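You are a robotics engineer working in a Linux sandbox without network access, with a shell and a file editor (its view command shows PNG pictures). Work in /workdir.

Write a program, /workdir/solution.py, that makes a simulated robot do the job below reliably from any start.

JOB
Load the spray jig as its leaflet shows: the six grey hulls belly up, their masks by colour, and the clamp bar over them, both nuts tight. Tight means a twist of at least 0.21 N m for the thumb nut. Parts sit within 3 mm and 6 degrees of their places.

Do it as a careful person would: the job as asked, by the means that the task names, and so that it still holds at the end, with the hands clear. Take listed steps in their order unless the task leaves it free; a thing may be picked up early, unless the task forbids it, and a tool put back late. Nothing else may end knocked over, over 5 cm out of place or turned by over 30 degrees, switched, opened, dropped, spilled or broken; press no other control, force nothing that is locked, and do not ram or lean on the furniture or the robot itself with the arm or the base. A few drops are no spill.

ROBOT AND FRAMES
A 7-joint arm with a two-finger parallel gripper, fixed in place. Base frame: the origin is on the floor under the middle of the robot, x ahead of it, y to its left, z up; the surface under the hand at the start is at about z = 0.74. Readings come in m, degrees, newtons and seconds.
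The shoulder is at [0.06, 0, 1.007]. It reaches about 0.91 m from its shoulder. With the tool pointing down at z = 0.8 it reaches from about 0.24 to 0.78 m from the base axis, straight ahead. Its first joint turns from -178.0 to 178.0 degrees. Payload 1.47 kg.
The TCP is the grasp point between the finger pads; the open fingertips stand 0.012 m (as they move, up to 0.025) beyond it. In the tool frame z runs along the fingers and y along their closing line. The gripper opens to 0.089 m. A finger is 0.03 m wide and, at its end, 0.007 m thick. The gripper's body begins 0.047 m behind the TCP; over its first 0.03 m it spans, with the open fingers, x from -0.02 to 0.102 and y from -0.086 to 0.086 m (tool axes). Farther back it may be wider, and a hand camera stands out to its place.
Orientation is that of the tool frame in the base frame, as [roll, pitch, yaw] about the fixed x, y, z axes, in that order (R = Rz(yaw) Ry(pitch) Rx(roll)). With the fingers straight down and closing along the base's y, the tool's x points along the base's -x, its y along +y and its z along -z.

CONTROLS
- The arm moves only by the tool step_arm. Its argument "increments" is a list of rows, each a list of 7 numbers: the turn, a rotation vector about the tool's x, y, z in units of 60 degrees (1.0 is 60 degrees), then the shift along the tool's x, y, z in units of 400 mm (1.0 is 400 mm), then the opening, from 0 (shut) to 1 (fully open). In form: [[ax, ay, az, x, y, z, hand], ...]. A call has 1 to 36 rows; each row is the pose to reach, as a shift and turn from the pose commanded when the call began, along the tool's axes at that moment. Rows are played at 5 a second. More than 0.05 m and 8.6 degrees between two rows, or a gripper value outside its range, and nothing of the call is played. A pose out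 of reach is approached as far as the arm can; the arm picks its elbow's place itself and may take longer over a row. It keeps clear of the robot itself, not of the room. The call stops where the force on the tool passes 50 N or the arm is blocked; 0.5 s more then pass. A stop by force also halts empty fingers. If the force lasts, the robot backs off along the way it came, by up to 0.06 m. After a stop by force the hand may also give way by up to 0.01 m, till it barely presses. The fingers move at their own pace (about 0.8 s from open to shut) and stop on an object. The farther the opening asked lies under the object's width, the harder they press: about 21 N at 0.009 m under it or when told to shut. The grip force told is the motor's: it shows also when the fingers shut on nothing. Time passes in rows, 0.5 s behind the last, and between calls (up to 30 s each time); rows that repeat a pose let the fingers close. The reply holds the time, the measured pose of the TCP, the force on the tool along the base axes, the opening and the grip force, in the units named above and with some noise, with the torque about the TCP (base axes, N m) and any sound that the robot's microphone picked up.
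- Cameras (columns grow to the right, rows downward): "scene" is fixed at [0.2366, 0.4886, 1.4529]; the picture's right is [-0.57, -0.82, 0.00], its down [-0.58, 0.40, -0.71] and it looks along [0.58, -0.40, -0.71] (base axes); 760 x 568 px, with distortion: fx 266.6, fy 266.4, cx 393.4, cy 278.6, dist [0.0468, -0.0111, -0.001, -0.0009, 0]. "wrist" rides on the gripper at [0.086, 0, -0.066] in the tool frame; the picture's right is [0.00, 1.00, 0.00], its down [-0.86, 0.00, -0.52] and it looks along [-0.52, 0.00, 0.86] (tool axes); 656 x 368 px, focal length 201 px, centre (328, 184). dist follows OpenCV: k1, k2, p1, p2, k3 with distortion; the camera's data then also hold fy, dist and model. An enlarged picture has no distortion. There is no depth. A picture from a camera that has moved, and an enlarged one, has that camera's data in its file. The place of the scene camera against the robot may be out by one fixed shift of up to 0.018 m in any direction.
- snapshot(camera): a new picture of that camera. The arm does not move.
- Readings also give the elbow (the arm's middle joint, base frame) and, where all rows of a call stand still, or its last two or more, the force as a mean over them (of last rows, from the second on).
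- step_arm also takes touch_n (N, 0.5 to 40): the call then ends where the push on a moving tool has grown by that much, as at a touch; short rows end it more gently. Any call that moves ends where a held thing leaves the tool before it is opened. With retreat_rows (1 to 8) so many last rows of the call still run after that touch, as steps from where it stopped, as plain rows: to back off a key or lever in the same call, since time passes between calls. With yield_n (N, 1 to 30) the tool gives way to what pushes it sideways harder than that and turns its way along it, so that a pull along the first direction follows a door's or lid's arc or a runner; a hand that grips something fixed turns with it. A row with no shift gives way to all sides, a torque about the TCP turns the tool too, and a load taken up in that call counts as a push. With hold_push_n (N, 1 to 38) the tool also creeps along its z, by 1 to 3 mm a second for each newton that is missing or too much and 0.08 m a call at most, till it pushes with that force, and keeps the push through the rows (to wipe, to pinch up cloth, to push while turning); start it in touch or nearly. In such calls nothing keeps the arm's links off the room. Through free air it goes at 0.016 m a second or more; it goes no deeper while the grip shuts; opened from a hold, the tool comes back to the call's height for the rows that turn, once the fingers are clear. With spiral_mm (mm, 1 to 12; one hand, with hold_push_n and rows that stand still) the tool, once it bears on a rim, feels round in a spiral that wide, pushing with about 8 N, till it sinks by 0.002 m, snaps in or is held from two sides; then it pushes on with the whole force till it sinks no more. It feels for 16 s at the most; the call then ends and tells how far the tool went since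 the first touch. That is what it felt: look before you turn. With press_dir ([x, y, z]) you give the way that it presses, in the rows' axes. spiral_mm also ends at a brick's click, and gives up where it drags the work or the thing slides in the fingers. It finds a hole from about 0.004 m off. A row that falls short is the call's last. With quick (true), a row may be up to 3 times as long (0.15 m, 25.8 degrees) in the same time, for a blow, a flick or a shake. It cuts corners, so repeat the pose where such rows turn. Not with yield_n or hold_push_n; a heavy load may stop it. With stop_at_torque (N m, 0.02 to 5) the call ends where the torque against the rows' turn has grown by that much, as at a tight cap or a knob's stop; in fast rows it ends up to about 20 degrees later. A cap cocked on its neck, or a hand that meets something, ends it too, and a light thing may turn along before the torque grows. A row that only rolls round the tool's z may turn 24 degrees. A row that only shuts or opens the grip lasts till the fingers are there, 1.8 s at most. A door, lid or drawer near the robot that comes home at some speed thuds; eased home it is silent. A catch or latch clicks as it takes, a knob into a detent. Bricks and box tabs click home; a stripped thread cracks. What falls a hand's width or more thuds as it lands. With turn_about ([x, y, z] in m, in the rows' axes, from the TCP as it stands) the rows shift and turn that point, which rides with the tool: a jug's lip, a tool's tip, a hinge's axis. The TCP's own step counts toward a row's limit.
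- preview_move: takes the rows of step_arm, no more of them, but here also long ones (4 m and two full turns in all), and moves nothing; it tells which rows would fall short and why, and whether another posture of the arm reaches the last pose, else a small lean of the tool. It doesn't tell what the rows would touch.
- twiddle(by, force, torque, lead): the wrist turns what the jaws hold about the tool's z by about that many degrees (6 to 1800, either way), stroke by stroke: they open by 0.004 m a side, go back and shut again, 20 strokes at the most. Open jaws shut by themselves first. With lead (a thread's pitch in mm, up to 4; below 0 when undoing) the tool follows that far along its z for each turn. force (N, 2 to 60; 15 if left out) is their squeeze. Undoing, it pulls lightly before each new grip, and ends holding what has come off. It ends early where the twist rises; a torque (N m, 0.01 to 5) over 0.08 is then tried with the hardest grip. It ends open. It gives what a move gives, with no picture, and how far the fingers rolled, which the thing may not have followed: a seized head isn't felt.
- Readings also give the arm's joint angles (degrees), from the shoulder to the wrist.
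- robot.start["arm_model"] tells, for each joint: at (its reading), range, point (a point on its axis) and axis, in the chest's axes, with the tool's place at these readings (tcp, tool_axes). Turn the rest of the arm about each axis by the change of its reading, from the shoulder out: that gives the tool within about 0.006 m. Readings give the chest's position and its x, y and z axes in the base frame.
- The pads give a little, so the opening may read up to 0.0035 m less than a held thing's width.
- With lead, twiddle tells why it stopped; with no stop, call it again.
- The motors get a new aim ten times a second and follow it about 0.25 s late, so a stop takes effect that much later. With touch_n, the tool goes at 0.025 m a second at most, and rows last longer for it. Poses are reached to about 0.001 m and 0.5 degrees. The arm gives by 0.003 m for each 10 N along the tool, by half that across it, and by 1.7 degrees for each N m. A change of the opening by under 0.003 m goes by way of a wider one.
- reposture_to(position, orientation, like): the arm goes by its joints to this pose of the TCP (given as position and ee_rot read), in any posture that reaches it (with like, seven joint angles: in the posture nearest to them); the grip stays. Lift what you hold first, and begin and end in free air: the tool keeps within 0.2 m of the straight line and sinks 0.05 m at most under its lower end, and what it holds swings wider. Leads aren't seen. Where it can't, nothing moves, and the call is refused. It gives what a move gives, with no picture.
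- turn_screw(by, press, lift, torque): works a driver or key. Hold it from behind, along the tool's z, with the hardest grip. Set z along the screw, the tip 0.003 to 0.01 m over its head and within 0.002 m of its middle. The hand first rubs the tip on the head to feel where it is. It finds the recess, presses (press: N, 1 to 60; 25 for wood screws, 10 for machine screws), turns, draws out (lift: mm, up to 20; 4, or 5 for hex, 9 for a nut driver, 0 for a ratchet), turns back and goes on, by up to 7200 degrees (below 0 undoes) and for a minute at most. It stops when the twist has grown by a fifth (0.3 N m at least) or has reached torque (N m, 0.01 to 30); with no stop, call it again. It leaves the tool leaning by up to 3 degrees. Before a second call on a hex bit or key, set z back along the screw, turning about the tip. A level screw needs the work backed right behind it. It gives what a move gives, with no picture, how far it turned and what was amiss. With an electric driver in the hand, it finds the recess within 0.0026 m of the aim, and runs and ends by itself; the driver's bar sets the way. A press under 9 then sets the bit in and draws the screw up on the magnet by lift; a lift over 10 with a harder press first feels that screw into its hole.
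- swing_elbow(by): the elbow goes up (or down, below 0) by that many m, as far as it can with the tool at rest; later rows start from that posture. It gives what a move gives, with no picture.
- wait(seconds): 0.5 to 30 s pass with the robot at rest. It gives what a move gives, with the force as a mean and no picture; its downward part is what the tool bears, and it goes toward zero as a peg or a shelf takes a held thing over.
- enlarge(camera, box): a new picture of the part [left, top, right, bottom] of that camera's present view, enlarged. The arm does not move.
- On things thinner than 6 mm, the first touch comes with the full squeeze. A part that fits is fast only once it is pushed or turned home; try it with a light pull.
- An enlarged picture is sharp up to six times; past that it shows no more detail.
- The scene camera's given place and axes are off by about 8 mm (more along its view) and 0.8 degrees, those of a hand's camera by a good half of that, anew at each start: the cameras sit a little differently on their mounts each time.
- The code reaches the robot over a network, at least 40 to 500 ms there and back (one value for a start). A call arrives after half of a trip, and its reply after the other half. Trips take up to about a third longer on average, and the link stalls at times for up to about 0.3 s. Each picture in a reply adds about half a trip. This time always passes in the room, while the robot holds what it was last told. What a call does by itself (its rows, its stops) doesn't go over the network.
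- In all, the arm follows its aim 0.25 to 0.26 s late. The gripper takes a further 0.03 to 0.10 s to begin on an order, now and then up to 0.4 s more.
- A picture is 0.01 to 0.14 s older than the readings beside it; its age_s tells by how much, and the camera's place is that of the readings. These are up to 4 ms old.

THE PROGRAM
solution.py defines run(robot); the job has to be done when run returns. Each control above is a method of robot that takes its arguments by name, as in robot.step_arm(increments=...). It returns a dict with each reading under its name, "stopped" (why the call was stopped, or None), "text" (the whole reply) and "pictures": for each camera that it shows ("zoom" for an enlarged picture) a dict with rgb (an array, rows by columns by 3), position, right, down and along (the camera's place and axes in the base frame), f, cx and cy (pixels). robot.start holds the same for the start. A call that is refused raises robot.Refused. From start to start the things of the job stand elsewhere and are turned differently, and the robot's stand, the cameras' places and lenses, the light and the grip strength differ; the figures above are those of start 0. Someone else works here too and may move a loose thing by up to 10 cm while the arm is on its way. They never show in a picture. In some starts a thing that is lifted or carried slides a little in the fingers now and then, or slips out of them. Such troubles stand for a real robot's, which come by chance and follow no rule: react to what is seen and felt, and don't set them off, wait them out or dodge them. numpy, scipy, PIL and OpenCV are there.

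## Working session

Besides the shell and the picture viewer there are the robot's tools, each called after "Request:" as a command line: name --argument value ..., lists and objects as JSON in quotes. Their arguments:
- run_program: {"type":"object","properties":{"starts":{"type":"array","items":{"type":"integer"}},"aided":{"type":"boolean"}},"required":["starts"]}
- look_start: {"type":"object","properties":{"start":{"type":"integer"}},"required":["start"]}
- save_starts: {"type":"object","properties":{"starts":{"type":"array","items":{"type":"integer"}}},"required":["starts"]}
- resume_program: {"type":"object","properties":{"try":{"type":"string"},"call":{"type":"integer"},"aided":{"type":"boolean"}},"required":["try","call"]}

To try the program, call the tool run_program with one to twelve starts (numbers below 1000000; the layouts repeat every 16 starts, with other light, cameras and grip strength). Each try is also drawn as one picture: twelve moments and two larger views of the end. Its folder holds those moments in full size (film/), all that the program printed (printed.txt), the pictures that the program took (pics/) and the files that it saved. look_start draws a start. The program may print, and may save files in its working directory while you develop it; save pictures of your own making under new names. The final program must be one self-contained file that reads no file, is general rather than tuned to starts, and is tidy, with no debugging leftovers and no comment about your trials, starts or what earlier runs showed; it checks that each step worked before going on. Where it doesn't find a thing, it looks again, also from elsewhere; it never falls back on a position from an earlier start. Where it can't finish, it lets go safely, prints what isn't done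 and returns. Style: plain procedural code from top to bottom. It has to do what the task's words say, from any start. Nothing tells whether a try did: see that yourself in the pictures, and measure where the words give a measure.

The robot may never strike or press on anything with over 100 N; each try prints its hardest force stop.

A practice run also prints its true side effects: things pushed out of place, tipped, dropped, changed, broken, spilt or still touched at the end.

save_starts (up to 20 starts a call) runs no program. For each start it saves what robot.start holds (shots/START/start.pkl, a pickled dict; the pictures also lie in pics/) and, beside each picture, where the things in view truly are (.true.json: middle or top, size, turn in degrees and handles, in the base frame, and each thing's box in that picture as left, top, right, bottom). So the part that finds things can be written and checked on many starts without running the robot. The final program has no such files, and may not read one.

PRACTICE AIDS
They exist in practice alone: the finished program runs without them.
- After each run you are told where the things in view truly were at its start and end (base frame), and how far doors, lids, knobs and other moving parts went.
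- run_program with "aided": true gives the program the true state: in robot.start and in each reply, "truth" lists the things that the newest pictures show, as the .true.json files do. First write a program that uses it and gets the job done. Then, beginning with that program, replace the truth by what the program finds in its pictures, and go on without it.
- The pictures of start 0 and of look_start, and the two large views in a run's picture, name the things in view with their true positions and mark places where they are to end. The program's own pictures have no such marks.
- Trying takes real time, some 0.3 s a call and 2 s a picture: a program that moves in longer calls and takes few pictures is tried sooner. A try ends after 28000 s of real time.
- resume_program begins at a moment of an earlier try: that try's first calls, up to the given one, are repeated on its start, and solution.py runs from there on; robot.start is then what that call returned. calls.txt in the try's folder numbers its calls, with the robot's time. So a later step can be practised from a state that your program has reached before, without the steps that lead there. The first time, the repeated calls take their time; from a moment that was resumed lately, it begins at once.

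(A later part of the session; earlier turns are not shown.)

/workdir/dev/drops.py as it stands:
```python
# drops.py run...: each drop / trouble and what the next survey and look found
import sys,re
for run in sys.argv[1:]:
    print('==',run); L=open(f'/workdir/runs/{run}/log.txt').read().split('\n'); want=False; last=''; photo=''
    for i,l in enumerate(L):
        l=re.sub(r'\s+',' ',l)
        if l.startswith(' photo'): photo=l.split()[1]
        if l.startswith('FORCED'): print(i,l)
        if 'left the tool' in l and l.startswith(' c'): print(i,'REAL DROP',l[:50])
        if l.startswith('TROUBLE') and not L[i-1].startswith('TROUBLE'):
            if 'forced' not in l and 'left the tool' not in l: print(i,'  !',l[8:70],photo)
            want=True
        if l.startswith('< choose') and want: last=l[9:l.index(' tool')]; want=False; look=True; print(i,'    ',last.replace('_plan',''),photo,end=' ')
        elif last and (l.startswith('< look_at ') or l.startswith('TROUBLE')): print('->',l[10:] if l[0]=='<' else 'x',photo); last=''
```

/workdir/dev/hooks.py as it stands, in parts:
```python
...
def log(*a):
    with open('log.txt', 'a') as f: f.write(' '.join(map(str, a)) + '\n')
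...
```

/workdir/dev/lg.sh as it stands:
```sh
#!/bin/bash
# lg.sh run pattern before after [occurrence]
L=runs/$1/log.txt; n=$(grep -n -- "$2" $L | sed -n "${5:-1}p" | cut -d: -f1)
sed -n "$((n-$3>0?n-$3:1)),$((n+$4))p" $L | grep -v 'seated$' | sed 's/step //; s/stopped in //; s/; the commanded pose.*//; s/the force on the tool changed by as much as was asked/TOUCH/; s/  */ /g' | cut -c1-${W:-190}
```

View /workdir/v.png

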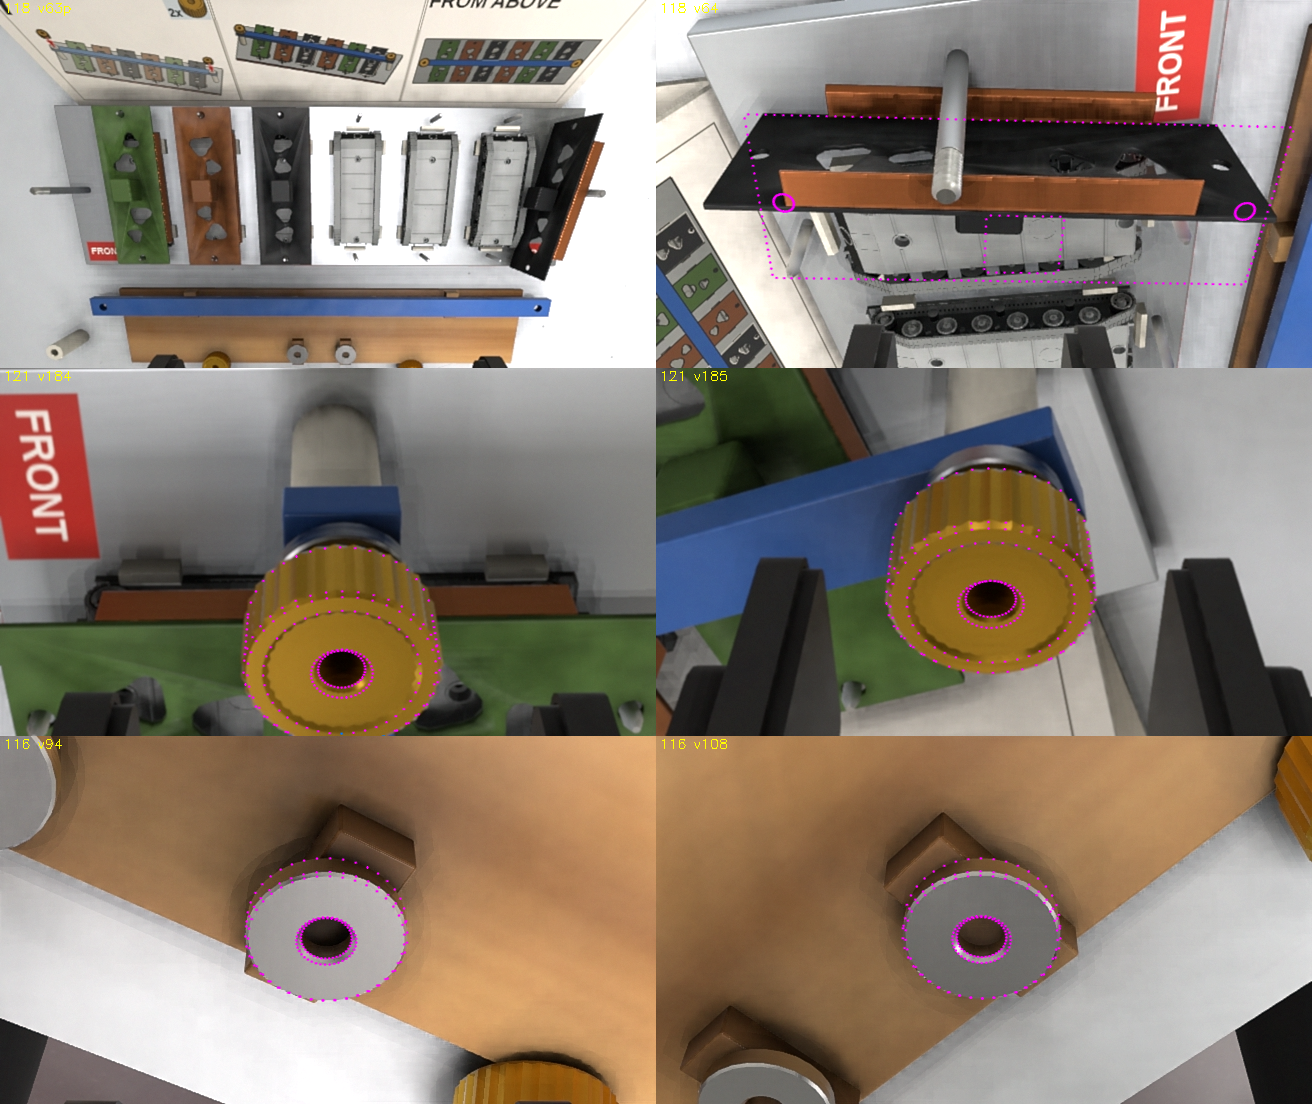

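```bash
cd /workdir; cat > dev/grips.py <<'EOF'
import sys,re,glob,numpy as np
from collections import defaultdict
rows=defaultdict(list)
for f in sorted(glob.glob('/workdir/runs/%s*/log.txt'%sys.argv[1])):
    ctx=''
    for l in open(f):
        if l.startswith('> '): ctx=l.split()[1]
        if l.startswith('< lower'): ctx='after'
        m=re.match(r'  search (v\d+) (\w+) s([\d.]+).*moved \[(.*)\]',l)
        if m:
            v=np.array(m.group(4).split(),float); rows[ctx,m.group(2)].append(float(m.group(3)))
            if ctx=='lower' and (np.linalg.norm(v[:3])>2.5 or np.linalg.norm(v[3:])>4): print(f.split('/')[3],m.group(1),m.group(2),m.group(3),v)
for k,v in sorted(rows.items()): print(k,len(v),np.round(np.percentile(v,(0,5,25,50,100)),2))
EOF
python dev/grips.py "01[2345]"
```

```text
012_start100 v036 mask 0.83 [ 0.4 -0.1 -5.2 -0.2 -0.  -0. ]
012_start107 v016 hull 0.63 [ 0.4 -0.1 -5.3  0.1 -0.3 -0. ]
012_start107 v054 mask 0.81 [ 0.6  0.1 -5.  -0.1 -0.   0. ]
012_start107 v066 mask 0.78 [-0.2 -0.2 -4.   0.2 -0.   0.1]
012_start110 v013 hull 0.75 [ 0.2 -0.1 -5.8  0.1 -0.3 -0.2]
012_start110 v052 mask 0.75 [-0.1 -2.3 -4.7 -2.  -0.  -0.1]
012_start110 v055 mask 0.00 [  0.   -5.7  -9.  -15.8  -0.1  -0. ]
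012_start110 v056 mask 0.00 [ -0.   -7.2 -10.5 -16.6  -0.    0. ]
013_start103 v029 bar 0.82 [ 0.1 -0.  -2.5  0.  -1.2  0.3]
014_start107 v013 hull 0.65 [-0.3 -0.2 -3.9  0.1 -0.4 -0. ]
014_start110 v016 hull 0.74 [-0.2 -0.1 -4.2  0.  -0.4 -0.1]
014_start112 v017 hull 0.66 [ 1.2 -0.  -6.2  0.1  0.4 -0.1]
014_start121 v028 hull 0.57 [-1.  -0.  -5.5 -0.  -1.8 -0. ]
015_start116 v045 mask 0.84 [ 0.4 -0.1 -3.4 -0.3 -0.5 -0. ]
015_start116 v051 mask 0.82 [ 0.2  0.1 -6.1 -0.1  0.2 -0. ]
015_start121 v018 hull 0.55 [-0.7 -0.1 -4.3 -0.1 -0.2 -0. ]
015_start121 v096 mask 0.75 [-0.1 -0.2 -2.5  0.2 -0.1 -0. ]
('after', 'bar') 3 [0.82 0.82 0.84 0.86 0.87]
('after', 'hull') 19 [0.68 0.69 0.71 0.74 0.78]
('after', 'mask') 18 [0.67 0.69 0.72 0.74 0.79]
('after', 'sleeve') 28 [0.48 0.48 0.55 0.57 0.62]
('after', 'washer') 22 [0.57 0.57 0.6  0.65 0.68]
('choose', 'hull') 35 [0.22 0.67 0.72 0.74 0.78]
('choose', 'mask') 21 [0.72 0.74 0.77 0.81 0.88]
('choose', 'nut') 42 [0.25 0.32 0.53 0.57 0.64]
('choose', 'sleeve') 34 [0.53 0.54 0.55 0.6  0.73]
('choose', 'washer') 24 [0.62 0.63 0.66 0.68 0.73]
('look_at', 'hull') 115 [0.48 0.62 0.65 0.7  0.79]
('look_at', 'mask') 104 [0.21 0.44 0.7  0.74 0.88]
('look_at', 'nut') 18 [0.16 0.24 0.5  0.55 0.62]
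('look_at', 'sleeve') 40 [0.02 0.12 0.44 0.55 0.76]
('look_at', 'washer') 40 [0.57 0.58 0.62 0.66 0.8 ]
('lower', 'bar') 12 [0.72 0.73 0.78 0.84 0.9 ]
('lower', 'hull') 82 [0.54 0.55 0.62 0.68 0.75]
('lower', 'mask') 66 [0.   0.66 0.75 0.79 0.88]
('lower', 'nut') 23 [0.43 0.49 0.54 0.57 0.64]
('lower', 'sleeve') 28 [0.51 0.53 0.59 0.64 0.79]
('lower', 'washer') 24 [0.65 0.68 0.71 0.75 0.85]
('nut_height', 'nut') 57 [0.48 0.5  0.54 0.57 0.66]
('screw_down', 'nut') 54 [0.49 0.5  0.54 0.57 0.64]
```

```bash
cd /workdir; grep -n -B6 -A3 "fell short" runs/015_start123/log.txt | cut -c1-200 | head -30; grep -c "fell short" runs/01[45]*/log.txt; W=200 dev/lg.sh 014_start110 "TROUBLE" 10 0; python dev/drops.py 014_start110 014_start112
```

```text
runs/014_start107/log.txt:0
runs/014_start110/log.txt:0
runs/014_start112/log.txt:0
runs/014_start121/log.txt:0
runs/015_start116/log.txt:0
runs/015_start118/log.txt:0
runs/015_start121/log.txt:0
runs/015_start123/log.txt:0
 c169 t295 20 [329.9 -1.8 822.9] hy-3.2 l0.1 F[-0.1 -0.3 -0.1] Tz-0.02 w30.5/0 q[-18 47 29 79 -24 61 64] m0.57,57,50 
> look_at t295
 photo v040 c170 zoom 2.2
 search v040 mask s0.81 [330.1 -3.2 740.3] y176.9 l0.1 moved [-0. 0.1 0.3 -0. 0.1 -0. ]
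< look_at mask [330.1 -3.2 740.3] y176.9 l0.1
> pick_up t295
 c171 t296 2 [329.2 -2.8 809. ] hy-3.2 l0.1 F[-0.1 0.4 -0.1] Tz-0.01 w29.4/0 q[-19 48 30 80 -26 59 65] m0.57,55,50 
 c172 t298 7 [330.1 -3.4 778.7] hy-3.2 l0.1 F[ 0.2 -0.3 -0.5] Tz-0.02 w29.4/0 q[-18 50 29 80 -27 56 65] m0.57,52,50 touch 
 c173 t300 1 [330.2 -3.4 778.9] hy-3.2 l0.1 F[-0.2 -0.3 -0.4] Tz0.02 w0.0/22 q[-18 50 29 80 -27 56 65] m0.57,52,50 
 c174 t301 1 [330.2 -3.5 778.9] hy-3.2 l0.1 F[-0.6 -0.8 0.2] Tz0.02 w28.8/0 q[-18 50 29 80 -27 56 65] m0.57,52,50 
TROUBLE pick_up the fingers did not close on the mask as planned
== 014_start110
330   ! pick_up the fingers did not close on the mask as planned v040
374      seating mask green [343.4 -82.6 740. ] y9.2 l0.0 v046 -> mask [343.7 -82.5 740.2] y9.3 l0.1 v047
590 REAL DROP  c308 t534 step 8 [-10.3 -32.9 844.9] hy0.3 l0.1 F
637      seating bar blue [ -6.9 -104.1 753.8] y0.0 l0.0 v077 -> bar [ -6.9 -104.6 754. ] y0.0 l0.1 v079
== 014_start112
406 REAL DROP  c225 t394 step 19 [296.7 0.3 860.6] hy23.2 l0.2 F
453      seating mask black [345.1 72.9 739.7] y172.6 l1.3 v052 -> mask [345. 72.8 740.5] y172.5 l0.5 v053
```

```bash
cd /workdir; ls; ls src dev runs; wc -l src/*; cat dev/build.sh; cat src/a_head.py src/b_move.py
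```

```text
__pycache__
allstarts.txt
dev
m_scene.png
m_wrist.png
pics
runs
shots
solution.py
src
src_v1
start0
v.png
v1.png
v2.png
dev:
base.py
build.sh
cal1.py
drops.py
e1.py
e2.py
e3.py
g1.py
g2.py
g3.py
g4.py
g5.py
grips.py
h.py
hooks.py
lay.py
lg.sh
lib.py
mont.py
nutexp.py
sub.py
surveys.pkl
t1.py
t10.py
t11.py
t12.py
t13.py
t14.py
t2.py
t3.py
t4.py
t5.py
t6.py
t7.py
t8.py
t9.py
tk.py
vv.py
w1.py
w2.py
w3.py

runs:
002_start1
003_start1
004_start1
005_start1
006_start0
006_start1000
006_start11
006_start13
006_start17
006_start2
006_start3
006_start33
006_start5
006_start54321
006_start6
006_start8
007_start1
008_start1
009_start1
010_start1
010_start4
010_start7
010_start9
011_start100
011_start101
011_start102
011_start103
011_start104
011_start105
011_start106
011_start107
011_start108
011_start109
011_start110
011_start111
012_start100
012_start104
012_start107
012_start110
013_start100
013_start101
013_start103
013_start106
014_start107
014_start110
014_start112
014_start121
015_start116
015_start118
015_start121
015_start123

src:
a_head.py
b_move.py
c_shapes.py
d_see.py
e_jig.py
f_find.py
g_survey.py
h_plan.py
i_handle.py
j_run.py
  161 src/a_head.py
  105 src/b_move.py
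   94 src/c_shapes.py
  123 src/d_see.py
   95 src/e_jig.py
  171 src/f_find.py
  140 src/g_survey.py
  183 src/h_plan.py
  194 src/i_handle.py
   96 src/j_run.py
 1362 total
#!/bin/bash
# build.sh [dev [extra python line]]
cd /workdir
cat src/*.py > solution.py
if [ "$1" = dev ]; then cat dev/hooks.py >> solution.py; echo "$2" >> solution.py; fi
python -m py_compile solution.py && wc -l solution.py
"""Loads the spray jig: hulls, masks, spacer sleeves, clamp bar, washers and thumb nuts, in the leaflet's order.

All work is done in the jig's frame: x along the jig, y towards its leaflet, z up from the floor.
Lengths are in metres and angles in degrees. A pose is a 4 x 4 matrix.
"""
from functools import lru_cache, partial
from itertools import permutations, product

import cv2
import numpy as np
from scipy.optimize import least_squares
from scipy.spatial.transform import Rotation

# The arm and its hand camera.
SHOULDER = np.array([0.06, 0.0, 1.007])
UPPER_ARM, FOREARM, WRIST_OFFSET, TOOL_LENGTH = 0.2977, 0.3512, 0.076, 0.2468
FULL_OPENING = 0.0887
PICTURE = np.array([656, 368])
FAINT_EDGE = 0.14
CAMERA_MOUNT = np.array([[0, -0.85585, -0.51718, 0.0864], [1, 0, 0, 0], [0, -0.51718, 0.85585, -0.0657], [0, 0, 0, 1]])

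# The bench and the jig.
TABLE, PLATE = 0.740, 0.752
NESTS = (-0.160, -0.096, -0.032, 0.032, 0.096, 0.160)
STUDS = (-0.212, 0.212)
LABEL_X, LABEL_Y = 0.204, -0.0566
LEAFLET_FOOT, LEAFLET_SLOPE = 0.072, 61

# How things look: size, height of the top face, height at which they lie, colours, and the least share of edges to be seen.
KINDS = {
    'bar': {'size': (0.448, 0.018, 0.008), 'face': 0.008, 'floor': 0.754, 'colours': ('blue',), 'least': 0.45},
    'mask': {'size': (0.130, 0.0465, 0.010), 'face': 0.010, 'floor': TABLE, 'colours': ('green', 'brown', 'black'), 'least': 0.5},
    'hull': {'size': (0.100, 0.041, 0.018), 'face': 0.016, 'floor': TABLE, 'colours': ('grey',), 'least': 0.42},
    'nut': {'size': (0.028, 0.028, 0.012), 'face': 0.012, 'floor': 0.743, 'colours': ('brass',), 'least': 0.33},
    'sleeve': {'size': (0.016, 0.016, 0.037), 'face': 0.037, 'floor': 0.742, 'colours': ('cream',), 'least': 0.33},
    'washer': {'size': (0.022, 0.022, 0.004), 'face': 0.004, 'floor': 0.750, 'colours': ('grey',), 'least': 0.55},
}
KNOB, BOARD, BELLY, NUT = (0.018, 0.016, 0.028), (0.408, 0.084, 0.006), 0.0142, KINDS['nut']['size'][0]

# The leaflet's steps: where the parts go, their turn and height there, how far above that they meet the jig,
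# the gap at which they may be let go, the height on the part at which it is gripped, and how the hand may be pitched to it.
STEPS = {
    'hull': {'places': NESTS, 'yaw': 90, 'seat': PLATE, 'rim': 0.005, 'gap': 0.002, 'grip': 0.010, 'pitches': (-20, 30)},
    'mask': {'places': NESTS, 'yaw': 90, 'seat': 0.761, 'rim': 0.010, 'gap': 0.0025, 'grip': 0.018, 'pitches': (-20, 50)},
    'sleeve': {'places': STUDS, 'yaw': 0, 'seat': PLATE, 'rim': 0.058, 'gap': 0.005, 'grip': 0.025, 'pitches': (-50, 50)},
    'bar': {'places': (0.0,), 'yaw': 0, 'seat': 0.789, 'rim': 0.021, 'gap': 0.005, 'grip': 0.002, 'pitches': (0, 0)},
    'washer': {'places': STUDS, 'yaw': 0, 'seat': 0.797, 'rim': 0.013, 'gap': 0.005, 'grip': 0.0025, 'pitches': (-20, 20)},
    'nut': {'places': STUDS, 'yaw': 0, 'seat': 0.801, 'rim': 0.009, 'gap': 0.0085, 'grip': 0.008, 'pitches': (0, 0)},
}

# Ways of working: the least height of what the hand carries, how far above a part it stops to look,
# and how much it opens to let go.
CARRY, HOVER, RELEASE = 0.822, 0.045, 0.007

# Half of the wrist's stroke on a nut, and the twists to tighten it with: the lesser ones are for a grip that slips.
HALF_STROKE, TWISTS = 132, (0.30, 0.29, 0.28, 0.27, 0.26, 0.25, 0.24, 0.24)

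state = {}


class Trouble(Exception):
    """A step that cannot be finished."""


# ---------------------------------------------------------------- geometry

def wrap(angle):
    return (angle + 180) % 360 - 180


def pose(x=0.0, y=0.0, z=0.0, yaw=0.0, pitch=0.0, roll=0.0):
    matrix = np.eye(4)
    matrix[:3, :3] = Rotation.from_euler('ZYX', [yaw, pitch, roll], degrees=True).as_matrix()
    matrix[:3, 3] = x, y, z
    return matrix


def hand_pose(x, y, z, yaw, pitch=0.0, roll=0.0):
    """The tool pointing down with its camera on the side given by yaw; pitch swings the fingers to that side."""
    return pose(x, y, z, yaw, roll=180) @ pose(pitch=pitch, roll=roll)


def twist(vector):
    """The pose made of a shift and a rotation vector in radians."""
    matrix = np.eye(4)
    matrix[:3, :3] = cv2.Rodrigues(np.array(vector[3:], float))[0]
    matrix[:3, 3] = vector[:3]
    return matrix


def untwist(matrix):
    return np.r_[matrix[:3, 3], Rotation.from_matrix(matrix[:3, :3]).as_rotvec()]


def inverse(matrix):
    return np.linalg.inv(matrix)


def apply(matrix, points):
    return np.asarray(points, float) @ matrix[:3, :3].T + matrix[:3, 3]


def raised(matrix, height):
    return pose(z=height) @ matrix


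def moved_to(matrix, x, y, z):
    result = matrix.copy()
    result[:3, 3] = x, y, z
    return result


def difference(a, b):
    """The distance and the angle between two poses."""
    step = untwist(inverse(a) @ b)
    return np.linalg.norm(step[:3]), np.degrees(np.linalg.norm(step[3:]))


def heading(matrix):
    return np.degrees(np.arctan2(matrix[1, 0], matrix[0, 0]))


def lean(matrix):
    """The angle between a pose's z axis and the upright."""
    return np.degrees(np.arccos(min(1.0, abs(matrix[2, 2]))))


def hand_yaw(tool):
    return np.degrees(np.arctan2(tool[1, 1], tool[0, 1])) + 90


def shoulder():
    return apply(state['from_base'], SHOULDER)


def bearing(point):
    """The direction in which the shoulder sees a point."""
    return np.degrees(np.arctan2(point[1] - shoulder()[1], point[0] - shoulder()[0]))


def fingertip(opening):
    """How far the fingertips stand beyond the TCP."""
    return np.sqrt(0.055 ** 2 - (opening / 2 - 0.0088) ** 2) - 0.02974


def posture(tool):
    """With the elbow up: the wrist's distance from the shoulder, the wrist's bend and the last joint's angle."""
    along = tool[:3, 2]
    flange = tool[:3, 3] - TOOL_LENGTH * along - shoulder()
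    forearm = np.r_[flange[:2], 0.0]
    for _ in range(6):
        across = forearm - (forearm @ along) * along
        across /= np.linalg.norm(across) + 1e-9
        wrist = flange - WRIST_OFFSET * across
        span, level = np.linalg.norm(wrist), np.linalg.norm(wrist[:2])
        corner = np.arccos(np.clip((span ** 2 + FOREARM ** 2 - UPPER_ARM ** 2) / (2 * span * FOREARM), -1, 1))
        slope = np.arctan2(wrist[2], level) - corner - np.radians(12.75)
        forearm = np.r_[np.cos(slope) * wrist[:2] / level, np.sin(slope)]
    return span, np.degrees(np.arccos(forearm @ along)), -np.degrees(np.arctan2(across @ tool[:3, 1], across @ tool[:3, 0]))


# ---------------------------------------------------------------- moving

def note(reply):
    state['reply'] = reply
    roll, pitch, yaw = reply['ee_rot']
    state['tool'] = state['from_base'] @ pose(*reply['position'], yaw, pitch, roll)
    return reply


def play(robot, poses, opening=None, **options):
    """Runs the tool through the poses. Returns why it stopped early, or None."""
    if opening is not None:
        state['opening'] = opening
    hand = float(np.clip(state['opening'] / FULL_OPENING, 0, 1))
    for first in range(0, len(poses), 36):
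        batch = poses[first:first + 36]
        steps = [untwist(inverse(state['aim']) @ target) for target in batch]
        rows = [[*(np.degrees(step[3:]) / 60).tolist(), *(step[:3] / 0.4).tolist(), hand] for step in steps]
        stopped = note(robot.step_arm(increments=rows, **options))['stopped']
        distance, angle = difference(batch[-1], state['tool'])
        if stopped or distance > 0.008 or angle > 3:
            state['aim'] = state['tool']
            return stopped or 'the arm fell short'
        # The commanded pose is not reported, so its estimate leans on the readings, the more the longer the move.
        trust = min(0.7, 0.2 + 2 * np.linalg.norm(steps[-1][:3]))
        error = untwist(inverse(batch[-1]) @ state['tool'])
        state['aim'] = batch[-1] @ twist(error * np.repeat([trust, 0.25], 3))
    return None


def line(start, end, step=0.04):
    """Poses from start to end. The hand turns the way round that keeps the last joint off its ends."""
    yaws = [bearing(at[:3, 3]) + wrap(hand_yaw(at) - bearing(at[:3, 3])) for at in (start, end)]
    swing = wrap(bearing(end[:3, 3]) - bearing(start[:3, 3])) - bearing(end[:3, 3]) + bearing(start[:3, 3])
    turn = yaws[1] - yaws[0] + swing
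    if abs(wrap(turn)) < 5:
        turn = wrap(turn)
    tilt = pose(yaw=-yaws[0]) @ start
    change = untwist(inverse(tilt) @ pose(yaw=-yaws[1]) @ end)[3:]
    shift = end[:3, 3] - start[:3, 3]
    count = int(max(1, np.ceil(np.linalg.norm(shift) / step), np.ceil((abs(turn) + np.degrees(np.linalg.norm(change))) / 8.2)))
    return [moved_to(pose(yaw=yaws[0] + turn * share) @ tilt @ twist([0, 0, 0, *change * share]), *start[:3, 3] + shift * share)
            for share in np.arange(1, count + 1) / count]


def move(robot, *targets, opening=None, step=0.04):
    """A move through free air. Upright stretches are taken slowly."""
    poses = [state['aim']]
    for target in targets:
        distance, angle = difference(poses[-1], target)
        if distance > 0.002 or angle > 1 or target is targets[-1]:
            upright = np.linalg.norm(target[:2, 3] - poses[-1][:2, 3]) < 0.005
            poses += line(poses[-1], target, min(step, 0.025) if upright else step)
    stopped = play(robot, poses[1:] + poses[-1:], opening)
    if stopped:
        raise Trouble('a move was cut short: ' + stopped)


def settle(robot, target, length=0.0):
    """Feels its way to a nearby pose and nudges the tool till both ends of a thing of that length stand true."""
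    if feel(robot, target, 5) and state['tool'][2, 3] > target[2, 3] + 0.003:
        raise Trouble('something is in the way of the hand')
    for _ in range(4):
        shift, turn = (state['tool'] - target)[:3, 3], untwist(state['tool'] @ inverse(target))[5]
        if np.linalg.norm(shift) + abs(turn) * length / 2 < 0.0008 + length / 1500:
            break
        play(robot, [moved_to(twist([0, 0, 0, 0, 0, -0.7 * turn]) @ state['aim'], *state['aim'][:3, 3] - 0.7 * shift)])


def feel(robot, target, force):
    """A slow move that ends at a touch. Returns whether it did."""
    return play(robot, line(state['aim'], target, 0.005), touch_n=force) is not None


def set_fingers(robot, opening):
    play(robot, [state['aim']], opening)
    return state['reply']['width']


def hang(tool):
    """How far the fingers, and what they hold, reach below the TCP."""
    held = state['held']
    return 0.03 if held is None else tool[2, 3] - body_points({**held, 'pose': tool @ held['grip']})[:, 2].min()


def travel(robot, target, opening=None):
    """Goes up, along the bench with the hand upright, and out to the target. A target close by is reached directly.
    Small parts go slowly and in front of the jig, so that they cannot fall between its nests."""
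    way, held = [state['aim'], target], state['held']
    small = held is not None and is_round(held['kind'])
    distance, angle = difference(*way)
    if distance > 0.05 or angle > 20:
        lane = -0.12 if small else -0.05 if held is None or held['kind'] == 'bar' else 0.0
        way[1:1] = [hand_pose(np.clip(end[0, 3], -0.36, 0.36), lane, end[2, 3], hand_yaw(end)) for end in way]
        height = CARRY + max(hang(tool) for tool in way)
        way = [raised(tool, max(0, height - tool[2, 3])) for tool in way] + [target]
    move(robot, *way, opening=opening, step=0.025 if small else 0.04)


def change_frame(origin):
    """Makes the given pose the origin of all further work."""
    for name in ('from_base', 'aim', 'tool'):
        state[name] = inverse(origin) @ state[name]
```

```bash
cd /workdir; cat src/c_shapes.py src/d_see.py src/e_jig.py
```

```text
# ---------------------------------------------------------------- shapes
# A shape is an array of points on edges: place, direction, and the normals of the two faces that meet there.
# Shapes are written in millimetres, with the origin in the middle of the part's underside.

UP, NONE = np.array([0.0, 0.0, 1.0]), np.zeros(3)


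def edge(start, end, face=UP, other=NONE, spacing=2.0):
    start, end = np.array(start, float), np.array(end, float)
    length = np.linalg.norm(end - start)
    count = max(1, round(length / spacing))
    return np.array([[(start + (end - start) * (k + 0.5) / count) / 1000, (end - start) / length, face, other] for k in range(count)])


def rectangle(length, width, z, spacing=2.0):
    corners = np.array([[1, -1], [1, 1], [-1, 1], [-1, -1]]) * [length / 2, width / 2]
    return np.vstack([edge([*start, z], [*end, z], spacing=spacing) for start, end in zip(corners, np.roll(corners, -1, axis=0))])


def outward(angle, slope=0.0):
    return pose(yaw=angle, pitch=-slope)[:3, 0]


def ring(radius, z, x=0.0, slopes=(90, 90)):
    """A level circle. The slopes are those of its faces' normals: 0 outward, 90 up, 180 inward."""
    return np.array([[(radius * outward(angle) + [x, 0, z]) / 1000, outward(angle + 90), *(outward(angle, slope) for slope in slopes)]
                     for angle in range(0, 360, 9)])


def tube(radius, height, bevel, bore, lead):
    """A bevelled cylinder with a chamfered bore, with lines down its side of which two show as its outline."""
    edges = []
    for z, side in ((0, -1), (height, 1)):
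        edges += [ring(radius, z - side * bevel, slopes=(0, 45 * side)), ring(radius - bevel, z, slopes=(45 * side, 90 * side)),
                  ring(bore + lead, z, slopes=(90 * side, 90 * side)), ring(bore, z - side * lead, slopes=(135 * side, 135 * side))]
    return np.vstack(edges + [edge(radius * outward(angle) + UP, radius * outward(angle) + (height - 1) * UP, outward(angle - 5), outward(angle + 5), 1.5)
                              for angle in range(0, 360, 10)])


def hull_shape():
    """Belly up, with the sloping plate towards +x: two screw holes, the belly's ends, the tracks and the fenders."""
    edges = [ring(2.4, 14.2, x) for x in (-42.5, 26)] + [edge((x, -13, 14.2), (x, 13, 14.2)) for x in (-45, 41.5)]
    for side in (-1, 1):
        for y in (14.6 * side, 20.1 * side):
            track = [(-47, y, 11.5), (-33, y, 18), (34, y, 18), (46, y, 11.5)]
            edges += [edge(start, end, spacing=4) for start, end in zip(track, track[1:])]
        edges.append(edge((-48, 20.5 * side, 3), (48, 20.5 * side, 3), np.array([0, side, 0]), spacing=4))
    return np.vstack(edges)


def placed(shape, at):
    return shape @ at[:3, :3].T + [at[:3, 3], NONE, NONE, NONE]


def showing(shape, eye):
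    """Which edges can be seen from a point: creases with a face turned to it, and the outline of a round side."""
    first, second = np.einsum('nfk,nk->fn', shape[:, 2:], eye - shape[:, 0]) > 0
    return np.where(np.isclose((shape[:, 2] * shape[:, 3]).sum(axis=1), np.cos(np.radians(10))), first != second, first | second)


def hand_boxes(opening):
    """The hand as boxes in the tool's frame, each given by two corners: fingers first, then body and camera."""
    half, tip = opening / 2, fingertip(opening)
    finger = [[(-0.015, half, tip - 0.018), (0.015, half + 0.007, tip)],
              [(-0.015, half, tip - 0.034), (0.015, half + 0.014, tip - 0.018)],
              [(-0.018, half, tip - 0.057), (0.018, half + 0.023, tip - 0.034)],
              [(-0.018, half, tip - 0.072), (0.018, half + 0.040, tip - 0.057)]]
    links = 0.048 + 0.43 * opening
    body = [[(-0.020, -links, -0.075), (0.020, links, -0.047)], [(-0.028, -0.052, -0.09), (0.028, 0.052, -0.05)],
            [(-0.056, -0.018, -0.125), (0, 0.018, -0.085)], [(-0.047, -0.047, -0.3), (0.047, 0.047, -0.09)],
            [(0, -0.015, -0.1), (0.107, 0.015, -0.058)]]
    return np.sort(np.vstack([finger, np.array(finger) * [1, -1, 1], body]), axis=1)


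def box_points(low, high):
    """Points on the faces of a box."""
    axes = [np.linspace(start, end, int(np.clip((end - start) / 0.008 + 2, 3, 14))) for start, end in zip(low, high)]
    points = np.stack(np.meshgrid(*axes), axis=-1).reshape(-1, 3)
    return points[np.any(np.isclose(points, low) | np.isclose(points, high), axis=1)]


LEAFLET = pose(0, LEAFLET_FOOT, TABLE, roll=LEAFLET_SLOPE)
FALLEN = pose(x=-0.0185, z=0.008, pitch=90)
SHAPES = {
    'label': rectangle(37.2, 18.6, 0, spacing=1),
    'hull': hull_shape(),
    'mask': np.vstack([rectangle(130, 46.5, 10), ring(2.5, 10, -59), ring(2.5, 10, 59), rectangle(17.5, 15.5, 28)]),
    'sleeve': tube(8, 36.9, 0.4, 3.45, 0.6),
    'bar': np.vstack([rectangle(448, 18, 8, spacing=4), ring(4, 8, -212), ring(4, 8, 212)]),
    'washer': tube(10.95, 4, 0.4, 3.45, 0.6),
    'nut': np.vstack([tube(13.7, 11.8, 0.56, 3.3, 1.0), ring(10.95, 11.9)]),
}


# ---------------------------------------------------------------- seeing

def photograph(robot, points=None, margin=0.0):
    """A view from the hand camera, enlarged so that it takes in the points and a margin round them."""
    middle, half = PICTURE / 2, PICTURE / 2
    if points is not None:
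        points = apply(inverse(state['tool'] @ state['mount']), points)
        low, high = ((points[:, :2] + side * margin) / np.maximum(points[:, 2:], 0.01) * state['focal'] + middle for side in (-1, 1))
        low, high = np.clip(low.min(axis=0), 0, PICTURE), np.clip(high.max(axis=0), 0, PICTURE)
        half = half * max(1 / 6, *(high - low) / PICTURE)
        middle = np.clip((low + high) / 2, half, PICTURE - half)
    box = np.r_[middle - half, middle + half].round().astype(int).tolist()
    return develop(robot.enlarge(camera='wrist', box=box)['pictures']['zoom'])


def develop(picture):
    """A view: the picture with the tool's pose. The camera's reported place has a steady offset from the arm's readings."""
    told = np.eye(4)
    told[:3] = np.c_[picture['right'], picture['down'], picture['along'], picture['position']]
    expected = inverse(state['from_base']) @ state['tool'] @ CAMERA_MOUNT
    state['offsets'].append(np.r_[told[:3, 3] - expected[:3, 3], untwist(told @ inverse(expected))[3:]])
    offset = np.median(state['offsets'], axis=0)
    camera = moved_to(twist([0, 0, 0, *-offset[3:]]) @ told, *told[:3, 3] - offset[:3])
    return {'image': np.array(picture['rgb'], np.float32) / state['white'], 'opening': state['reply']['width'],
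            'tool': state['from_base'] @ camera @ inverse(CAMERA_MOUNT),
            'focal': picture['f'], 'centre': np.array([picture['cx'], picture['cy']]) - 0.5}


def camera_of(view):
    return view['tool'] @ state['mount']


def project(view, points):
    """The pixels of points that are given in the camera's frame."""
    return points[..., :2] / np.maximum(points[..., 2:], 0.001) * view['focal'] + view['centre']


def sample(view, pixels):
    pixels = pixels.astype(np.float32)
    return cv2.remap(view['image'], pixels[..., 0], pixels[..., 1], cv2.INTER_LINEAR, borderMode=cv2.BORDER_REPLICATE)


def in_sight(view, points):
    """Which points, given in the camera's frame, lie in the picture and are not hidden by the hand."""
    pixels = project(view, points)
    seen = np.all((pixels > 2) & (pixels < np.array(view['image'].shape[1::-1]) - 3), axis=-1)
    eye, rays = state['mount'][:3, 3], points @ state['mount'][:3, :3].T + 1e-9
    for box in hand_boxes(view['opening'])[:10]:
        low, high = (box[0] - eye) / rays, (box[1] - eye) / rays
        entry, leaving = np.minimum(low, high).max(axis=-1), np.maximum(low, high).min(axis=-1)
        seen &= (entry > leaving) | (entry > 0.98) | (leaving < 0)
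    return seen


def colours(view, points):
    """The colours at a grid of points, and which of them are in sight."""
    points = apply(inverse(camera_of(view)), points)
    return sample(view, project(view, points)), in_sight(view, points)


def colour_name(colour):
    red, green, blue = colour
    if blue > 1.4 * red + 0.05:
        return 'blue'
    if green > 1.13 * max(red, blue) + 0.01:
        return 'green'
    if red > 1.4 * blue + 0.05:
        return 'brown' if green < 0.685 * red else 'brass' if red > 2.3 * blue else 'wood'
    return 'black' if green < 0.35 else 'grey'


def is_cream(colour):
    """Whether a colour, or each of an array of them, has the faint yellow of the sleeves, in light or in shadow."""
    red, green, blue = np.moveaxis(colour, -1, 0)
    return (green > 0.27) & (1.06 * blue < red) & (red < 1.4 * blue) & (green - blue > 0.35 * (red - blue)) & (green < 1.02 * red)


def shade(image):
    """Brightness on a scale on which an edge is about as strong in shadow as in light."""
    return np.log(image + 0.25)


def grid(middle, reach, z, step):
    xs, ys = (np.arange(middle[k] - reach[k], middle[k] + reach[k], step) for k in (0, 1))
    return np.dstack(np.meshgrid(xs, ys, [z]))


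def edges_near(view, shape, place, values, reach):
    """For each point of a shape in sight: the edges across it in the picture, their weights, and how the values move it."""
    at = place(values)
    shape = shape[showing(shape, inverse(at)[:3, 3]) & in_sight(view, apply(at, shape[:, 0]))]
    steps = np.arange(-int(reach) - 2, int(reach) + 3)
    if not len(shape):
        return np.zeros((0, len(steps) - 4)), np.zeros((0, len(steps) - 4)), np.zeros((0, len(values)))
    pixels = project(view, apply(at, shape[:, 0]))
    along = project(view, apply(at, shape[:, 0] + 1e-4 * shape[:, 1])) - pixels
    along /= np.linalg.norm(along, axis=1, keepdims=True) + 1e-12
    across = along[:, ::-1] * [1, -1]
    profile = np.mean([sample(view, (pixels + k * along)[:, None] + steps[:, None] * across[:, None]) for k in (-1, 0, 1)], axis=0)
    rise = np.linalg.norm(shade(profile[:, 2:]) - shade(profile[:, :-2]), axis=2)
    before, peak, after = rise[:, :-2], rise[:, 1:-1], rise[:, 2:]
    offsets = steps[2:-2] + np.clip(0.5 * (before - after) / np.minimum(before - 2 * peak + after, -1e-6), -1, 1)
    weights = ((peak >= before) & (peak > after)) * peak ** 2 / (peak ** 2 + FAINT_EDGE ** 2)
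    slopes = [((project(view, apply(place(values + 1e-5 * unit), shape[:, 0])) - pixels) * across).sum(axis=1) / 1e-5 for unit in np.eye(len(values))]
    return offsets, weights, np.transpose(slopes)


def align(sights, spread, reach):
    """Fits shapes to pictures. A sight is a view, a shape, and the shape's pose in the camera's frame as a function of
    the values sought; spread tells how far each may lie from zero. Returns them and the share of edges that was found."""
    values, spread = np.zeros(len(spread)), np.array(spread)
    for reach in (reach, max(reach / 2, 4), 4):
        offsets, weights, slopes = (np.vstack(rows) for rows in zip(*[edges_near(*sight, values, reach) for sight in sights]))
        change = np.zeros(len(values))
        for blur in np.geomspace(reach / 2, max(reach / 6, 1), 12):
            pull = weights * np.exp(-0.5 * ((offsets - (slopes @ change)[:, None]) / blur) ** 2)
            total = pull.sum(axis=1) + 1e-9
            trusted = slopes.T * total / (total + 0.3) / (2 + blur) ** 2
            change = np.linalg.solve(trusted @ slopes + np.diag(spread ** -2), trusted @ ((pull * offsets).sum(axis=1) / total) - values / spread ** 2)
        values = values + change
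    return values, pull.max(axis=1).sum() / max(len(pull), 20)


# ---------------------------------------------------------------- the jig and its leaflet

def balance(view):
    """Takes the bright things in a view to be white."""
    image = view['image'].reshape(-1, 3)
    low, high = np.percentile(image.sum(axis=1), (75, 90))
    white = np.median(image[(image.sum(axis=1) >= low) & (image.sum(axis=1) <= high)], axis=0)
    view['image'] /= white
    state['white'] = state['white'] * white


def labels_in(view, middle, reach, step):
    """The middles of the red patches that have the size of the jig's labels."""
    points = grid(middle, (reach, reach), PLATE, step)
    image, seen = colours(view, points)
    red, green, blue = image.transpose(2, 0, 1)
    count, patches = cv2.connectedComponents(np.uint8(seen & (np.minimum(red - 2 * green + blue, red - blue) > 0.25 * red + 0.03)))
    found = []
    for number in range(1, count):
        centre, sides, _ = cv2.minAreaRect(np.float32(points[patches == number][:, :2] * 1000))
        if 11 < min(sides) < 26 and 28 < max(sides) < 46:
            found.append(np.array([*centre, 1000 * PLATE]) / 1000)
    return found


def jig_in(view):
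    """The jig's pose from two labels with grey plate between them, or None."""
    for left, right in permutations(labels_in(view, view['tool'][:2, 3], 0.6, 0.002), 2):
        x, y, _ = right - left
        jig = pose(*(left + right)[:2] / 2, 0, np.degrees(np.arctan2(y, x))) @ pose(y=-LABEL_Y)
        if abs(np.hypot(x, y) - 2 * LABEL_X) < 0.025 and apply(inverse(jig), shoulder())[1] < 0:
            image, seen = colours(view, apply(jig, grid((0, -0.04), (0.17, 0.02), PLATE, 0.004)))
            if np.mean((np.ptp(image, axis=2) < 0.15) & (image.min(axis=2) > 0.3) & seen) > 0.75:
                return jig
    return None


def fit_labels(sightings, mount_spread):
    """Finds the jig's pose, and how the camera really sits on the hand, from close pictures of the two labels."""
    def place(view, side, base):
        return lambda values: (inverse(camera_of(view) @ twist((base + values)[:6])) @ shifted_jig(base + values)
                               @ pose(side * LABEL_X, LABEL_Y, PLATE))

    def shifted_jig(values):
        return state['jig'] @ pose(values[6], values[7], 0, np.degrees(values[8]))

    def misfit(values):
        return np.hstack([values / spread] + [project(view, place(view, side, 0)(values)[:3, 3]) - pixel for view, side, pixel in sightings])

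    spread = np.r_[np.repeat([0.004, 0.02], 3) * mount_spread, 0.02, 0.02, 0.05]
    rough = least_squares(misfit, np.zeros(9), x_scale=spread, loss='soft_l1', f_scale=3).x
    fine, support = align([(view, SHAPES['label'], place(view, side, rough)) for view, side, _ in sightings], spread, 10)
    state['jig'], state['mount'] = shifted_jig(rough + fine), state['mount'] @ twist((rough + fine)[:6])
    return support


def sight_label(view, side):
    """A list with the sighting of a label in a view, if it is there."""
    found = labels_in(view, apply(state['jig'], [side * LABEL_X, LABEL_Y, PLATE]), 0.05, 0.0005)
    return [(view, side, project(view, apply(inverse(camera_of(view)), point))) for point in found[:1]]


def largest_patch(points, chosen):
    """The pose, length and width of the largest patch among the chosen points of a grid. The pose's x runs along it."""
    chosen = cv2.morphologyEx(np.uint8(chosen), cv2.MORPH_OPEN, np.ones((3, 3)))
    count, patches, measures, _ = cv2.connectedComponentsWithStats(chosen)
    if count < 2:
        return np.eye(4), 0.0, 0.0
    centre, sides, angle = cv2.minAreaRect(np.float32(1000 * points[patches == 1 + np.argmax(measures[1:, 4])][:, :2]))
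    angle += 90 * (sides[0] < sides[1])
    return pose(centre[0] / 1000, centre[1] / 1000, 0, (angle + 90) % 180 - 90), max(sides) / 1000, min(sides) / 1000


def board_in(view):
    """The pose of the wooden board on which the bar and the washers lie, from its front edge, or None."""
    points = grid((0, -0.15), (0.3, 0.08), TABLE + BOARD[2], 0.001)
    red, green, blue = colours(view, points)[0].transpose(2, 0, 1)
    at, length, width = largest_patch(points, (red > 1.3 * blue) & (red < 2.3 * blue) & (green > 0.7 * red))
    return at @ pose(0, (BOARD[1] - width) / 2, TABLE) if abs(length - BOARD[0]) < 0.02 else None


def mask_colours_in(view):
    """The masks' colours from left to right, read along the blue bar in the leaflet's view from above, or None."""
    points = grid((0.135, 0.05), (0.085, 0.03), 0, 0.0005)
    red, _, blue = colours(view, apply(LEAFLET, points))[0].transpose(2, 0, 1)
    bar, length, _ = largest_patch(points, blue > 1.4 * red + 0.05)
    names = []
    for nest in NESTS:
        spots = np.vstack([grid((nest, side), (0.019, 0.016), 0, 0.002) for side in (-0.035, 0.035)])
        image, seen = colours(view, apply(LEAFLET @ bar, spots * length / 0.396))
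        votes = [colour_name(colour) for colour in image[seen]]
        names += [name for name in KINDS['mask']['colours'] if votes.count(name) > 0.45 * seen.size]
    return names if length > 0.09 and len(names) == len(NESTS) else None
```

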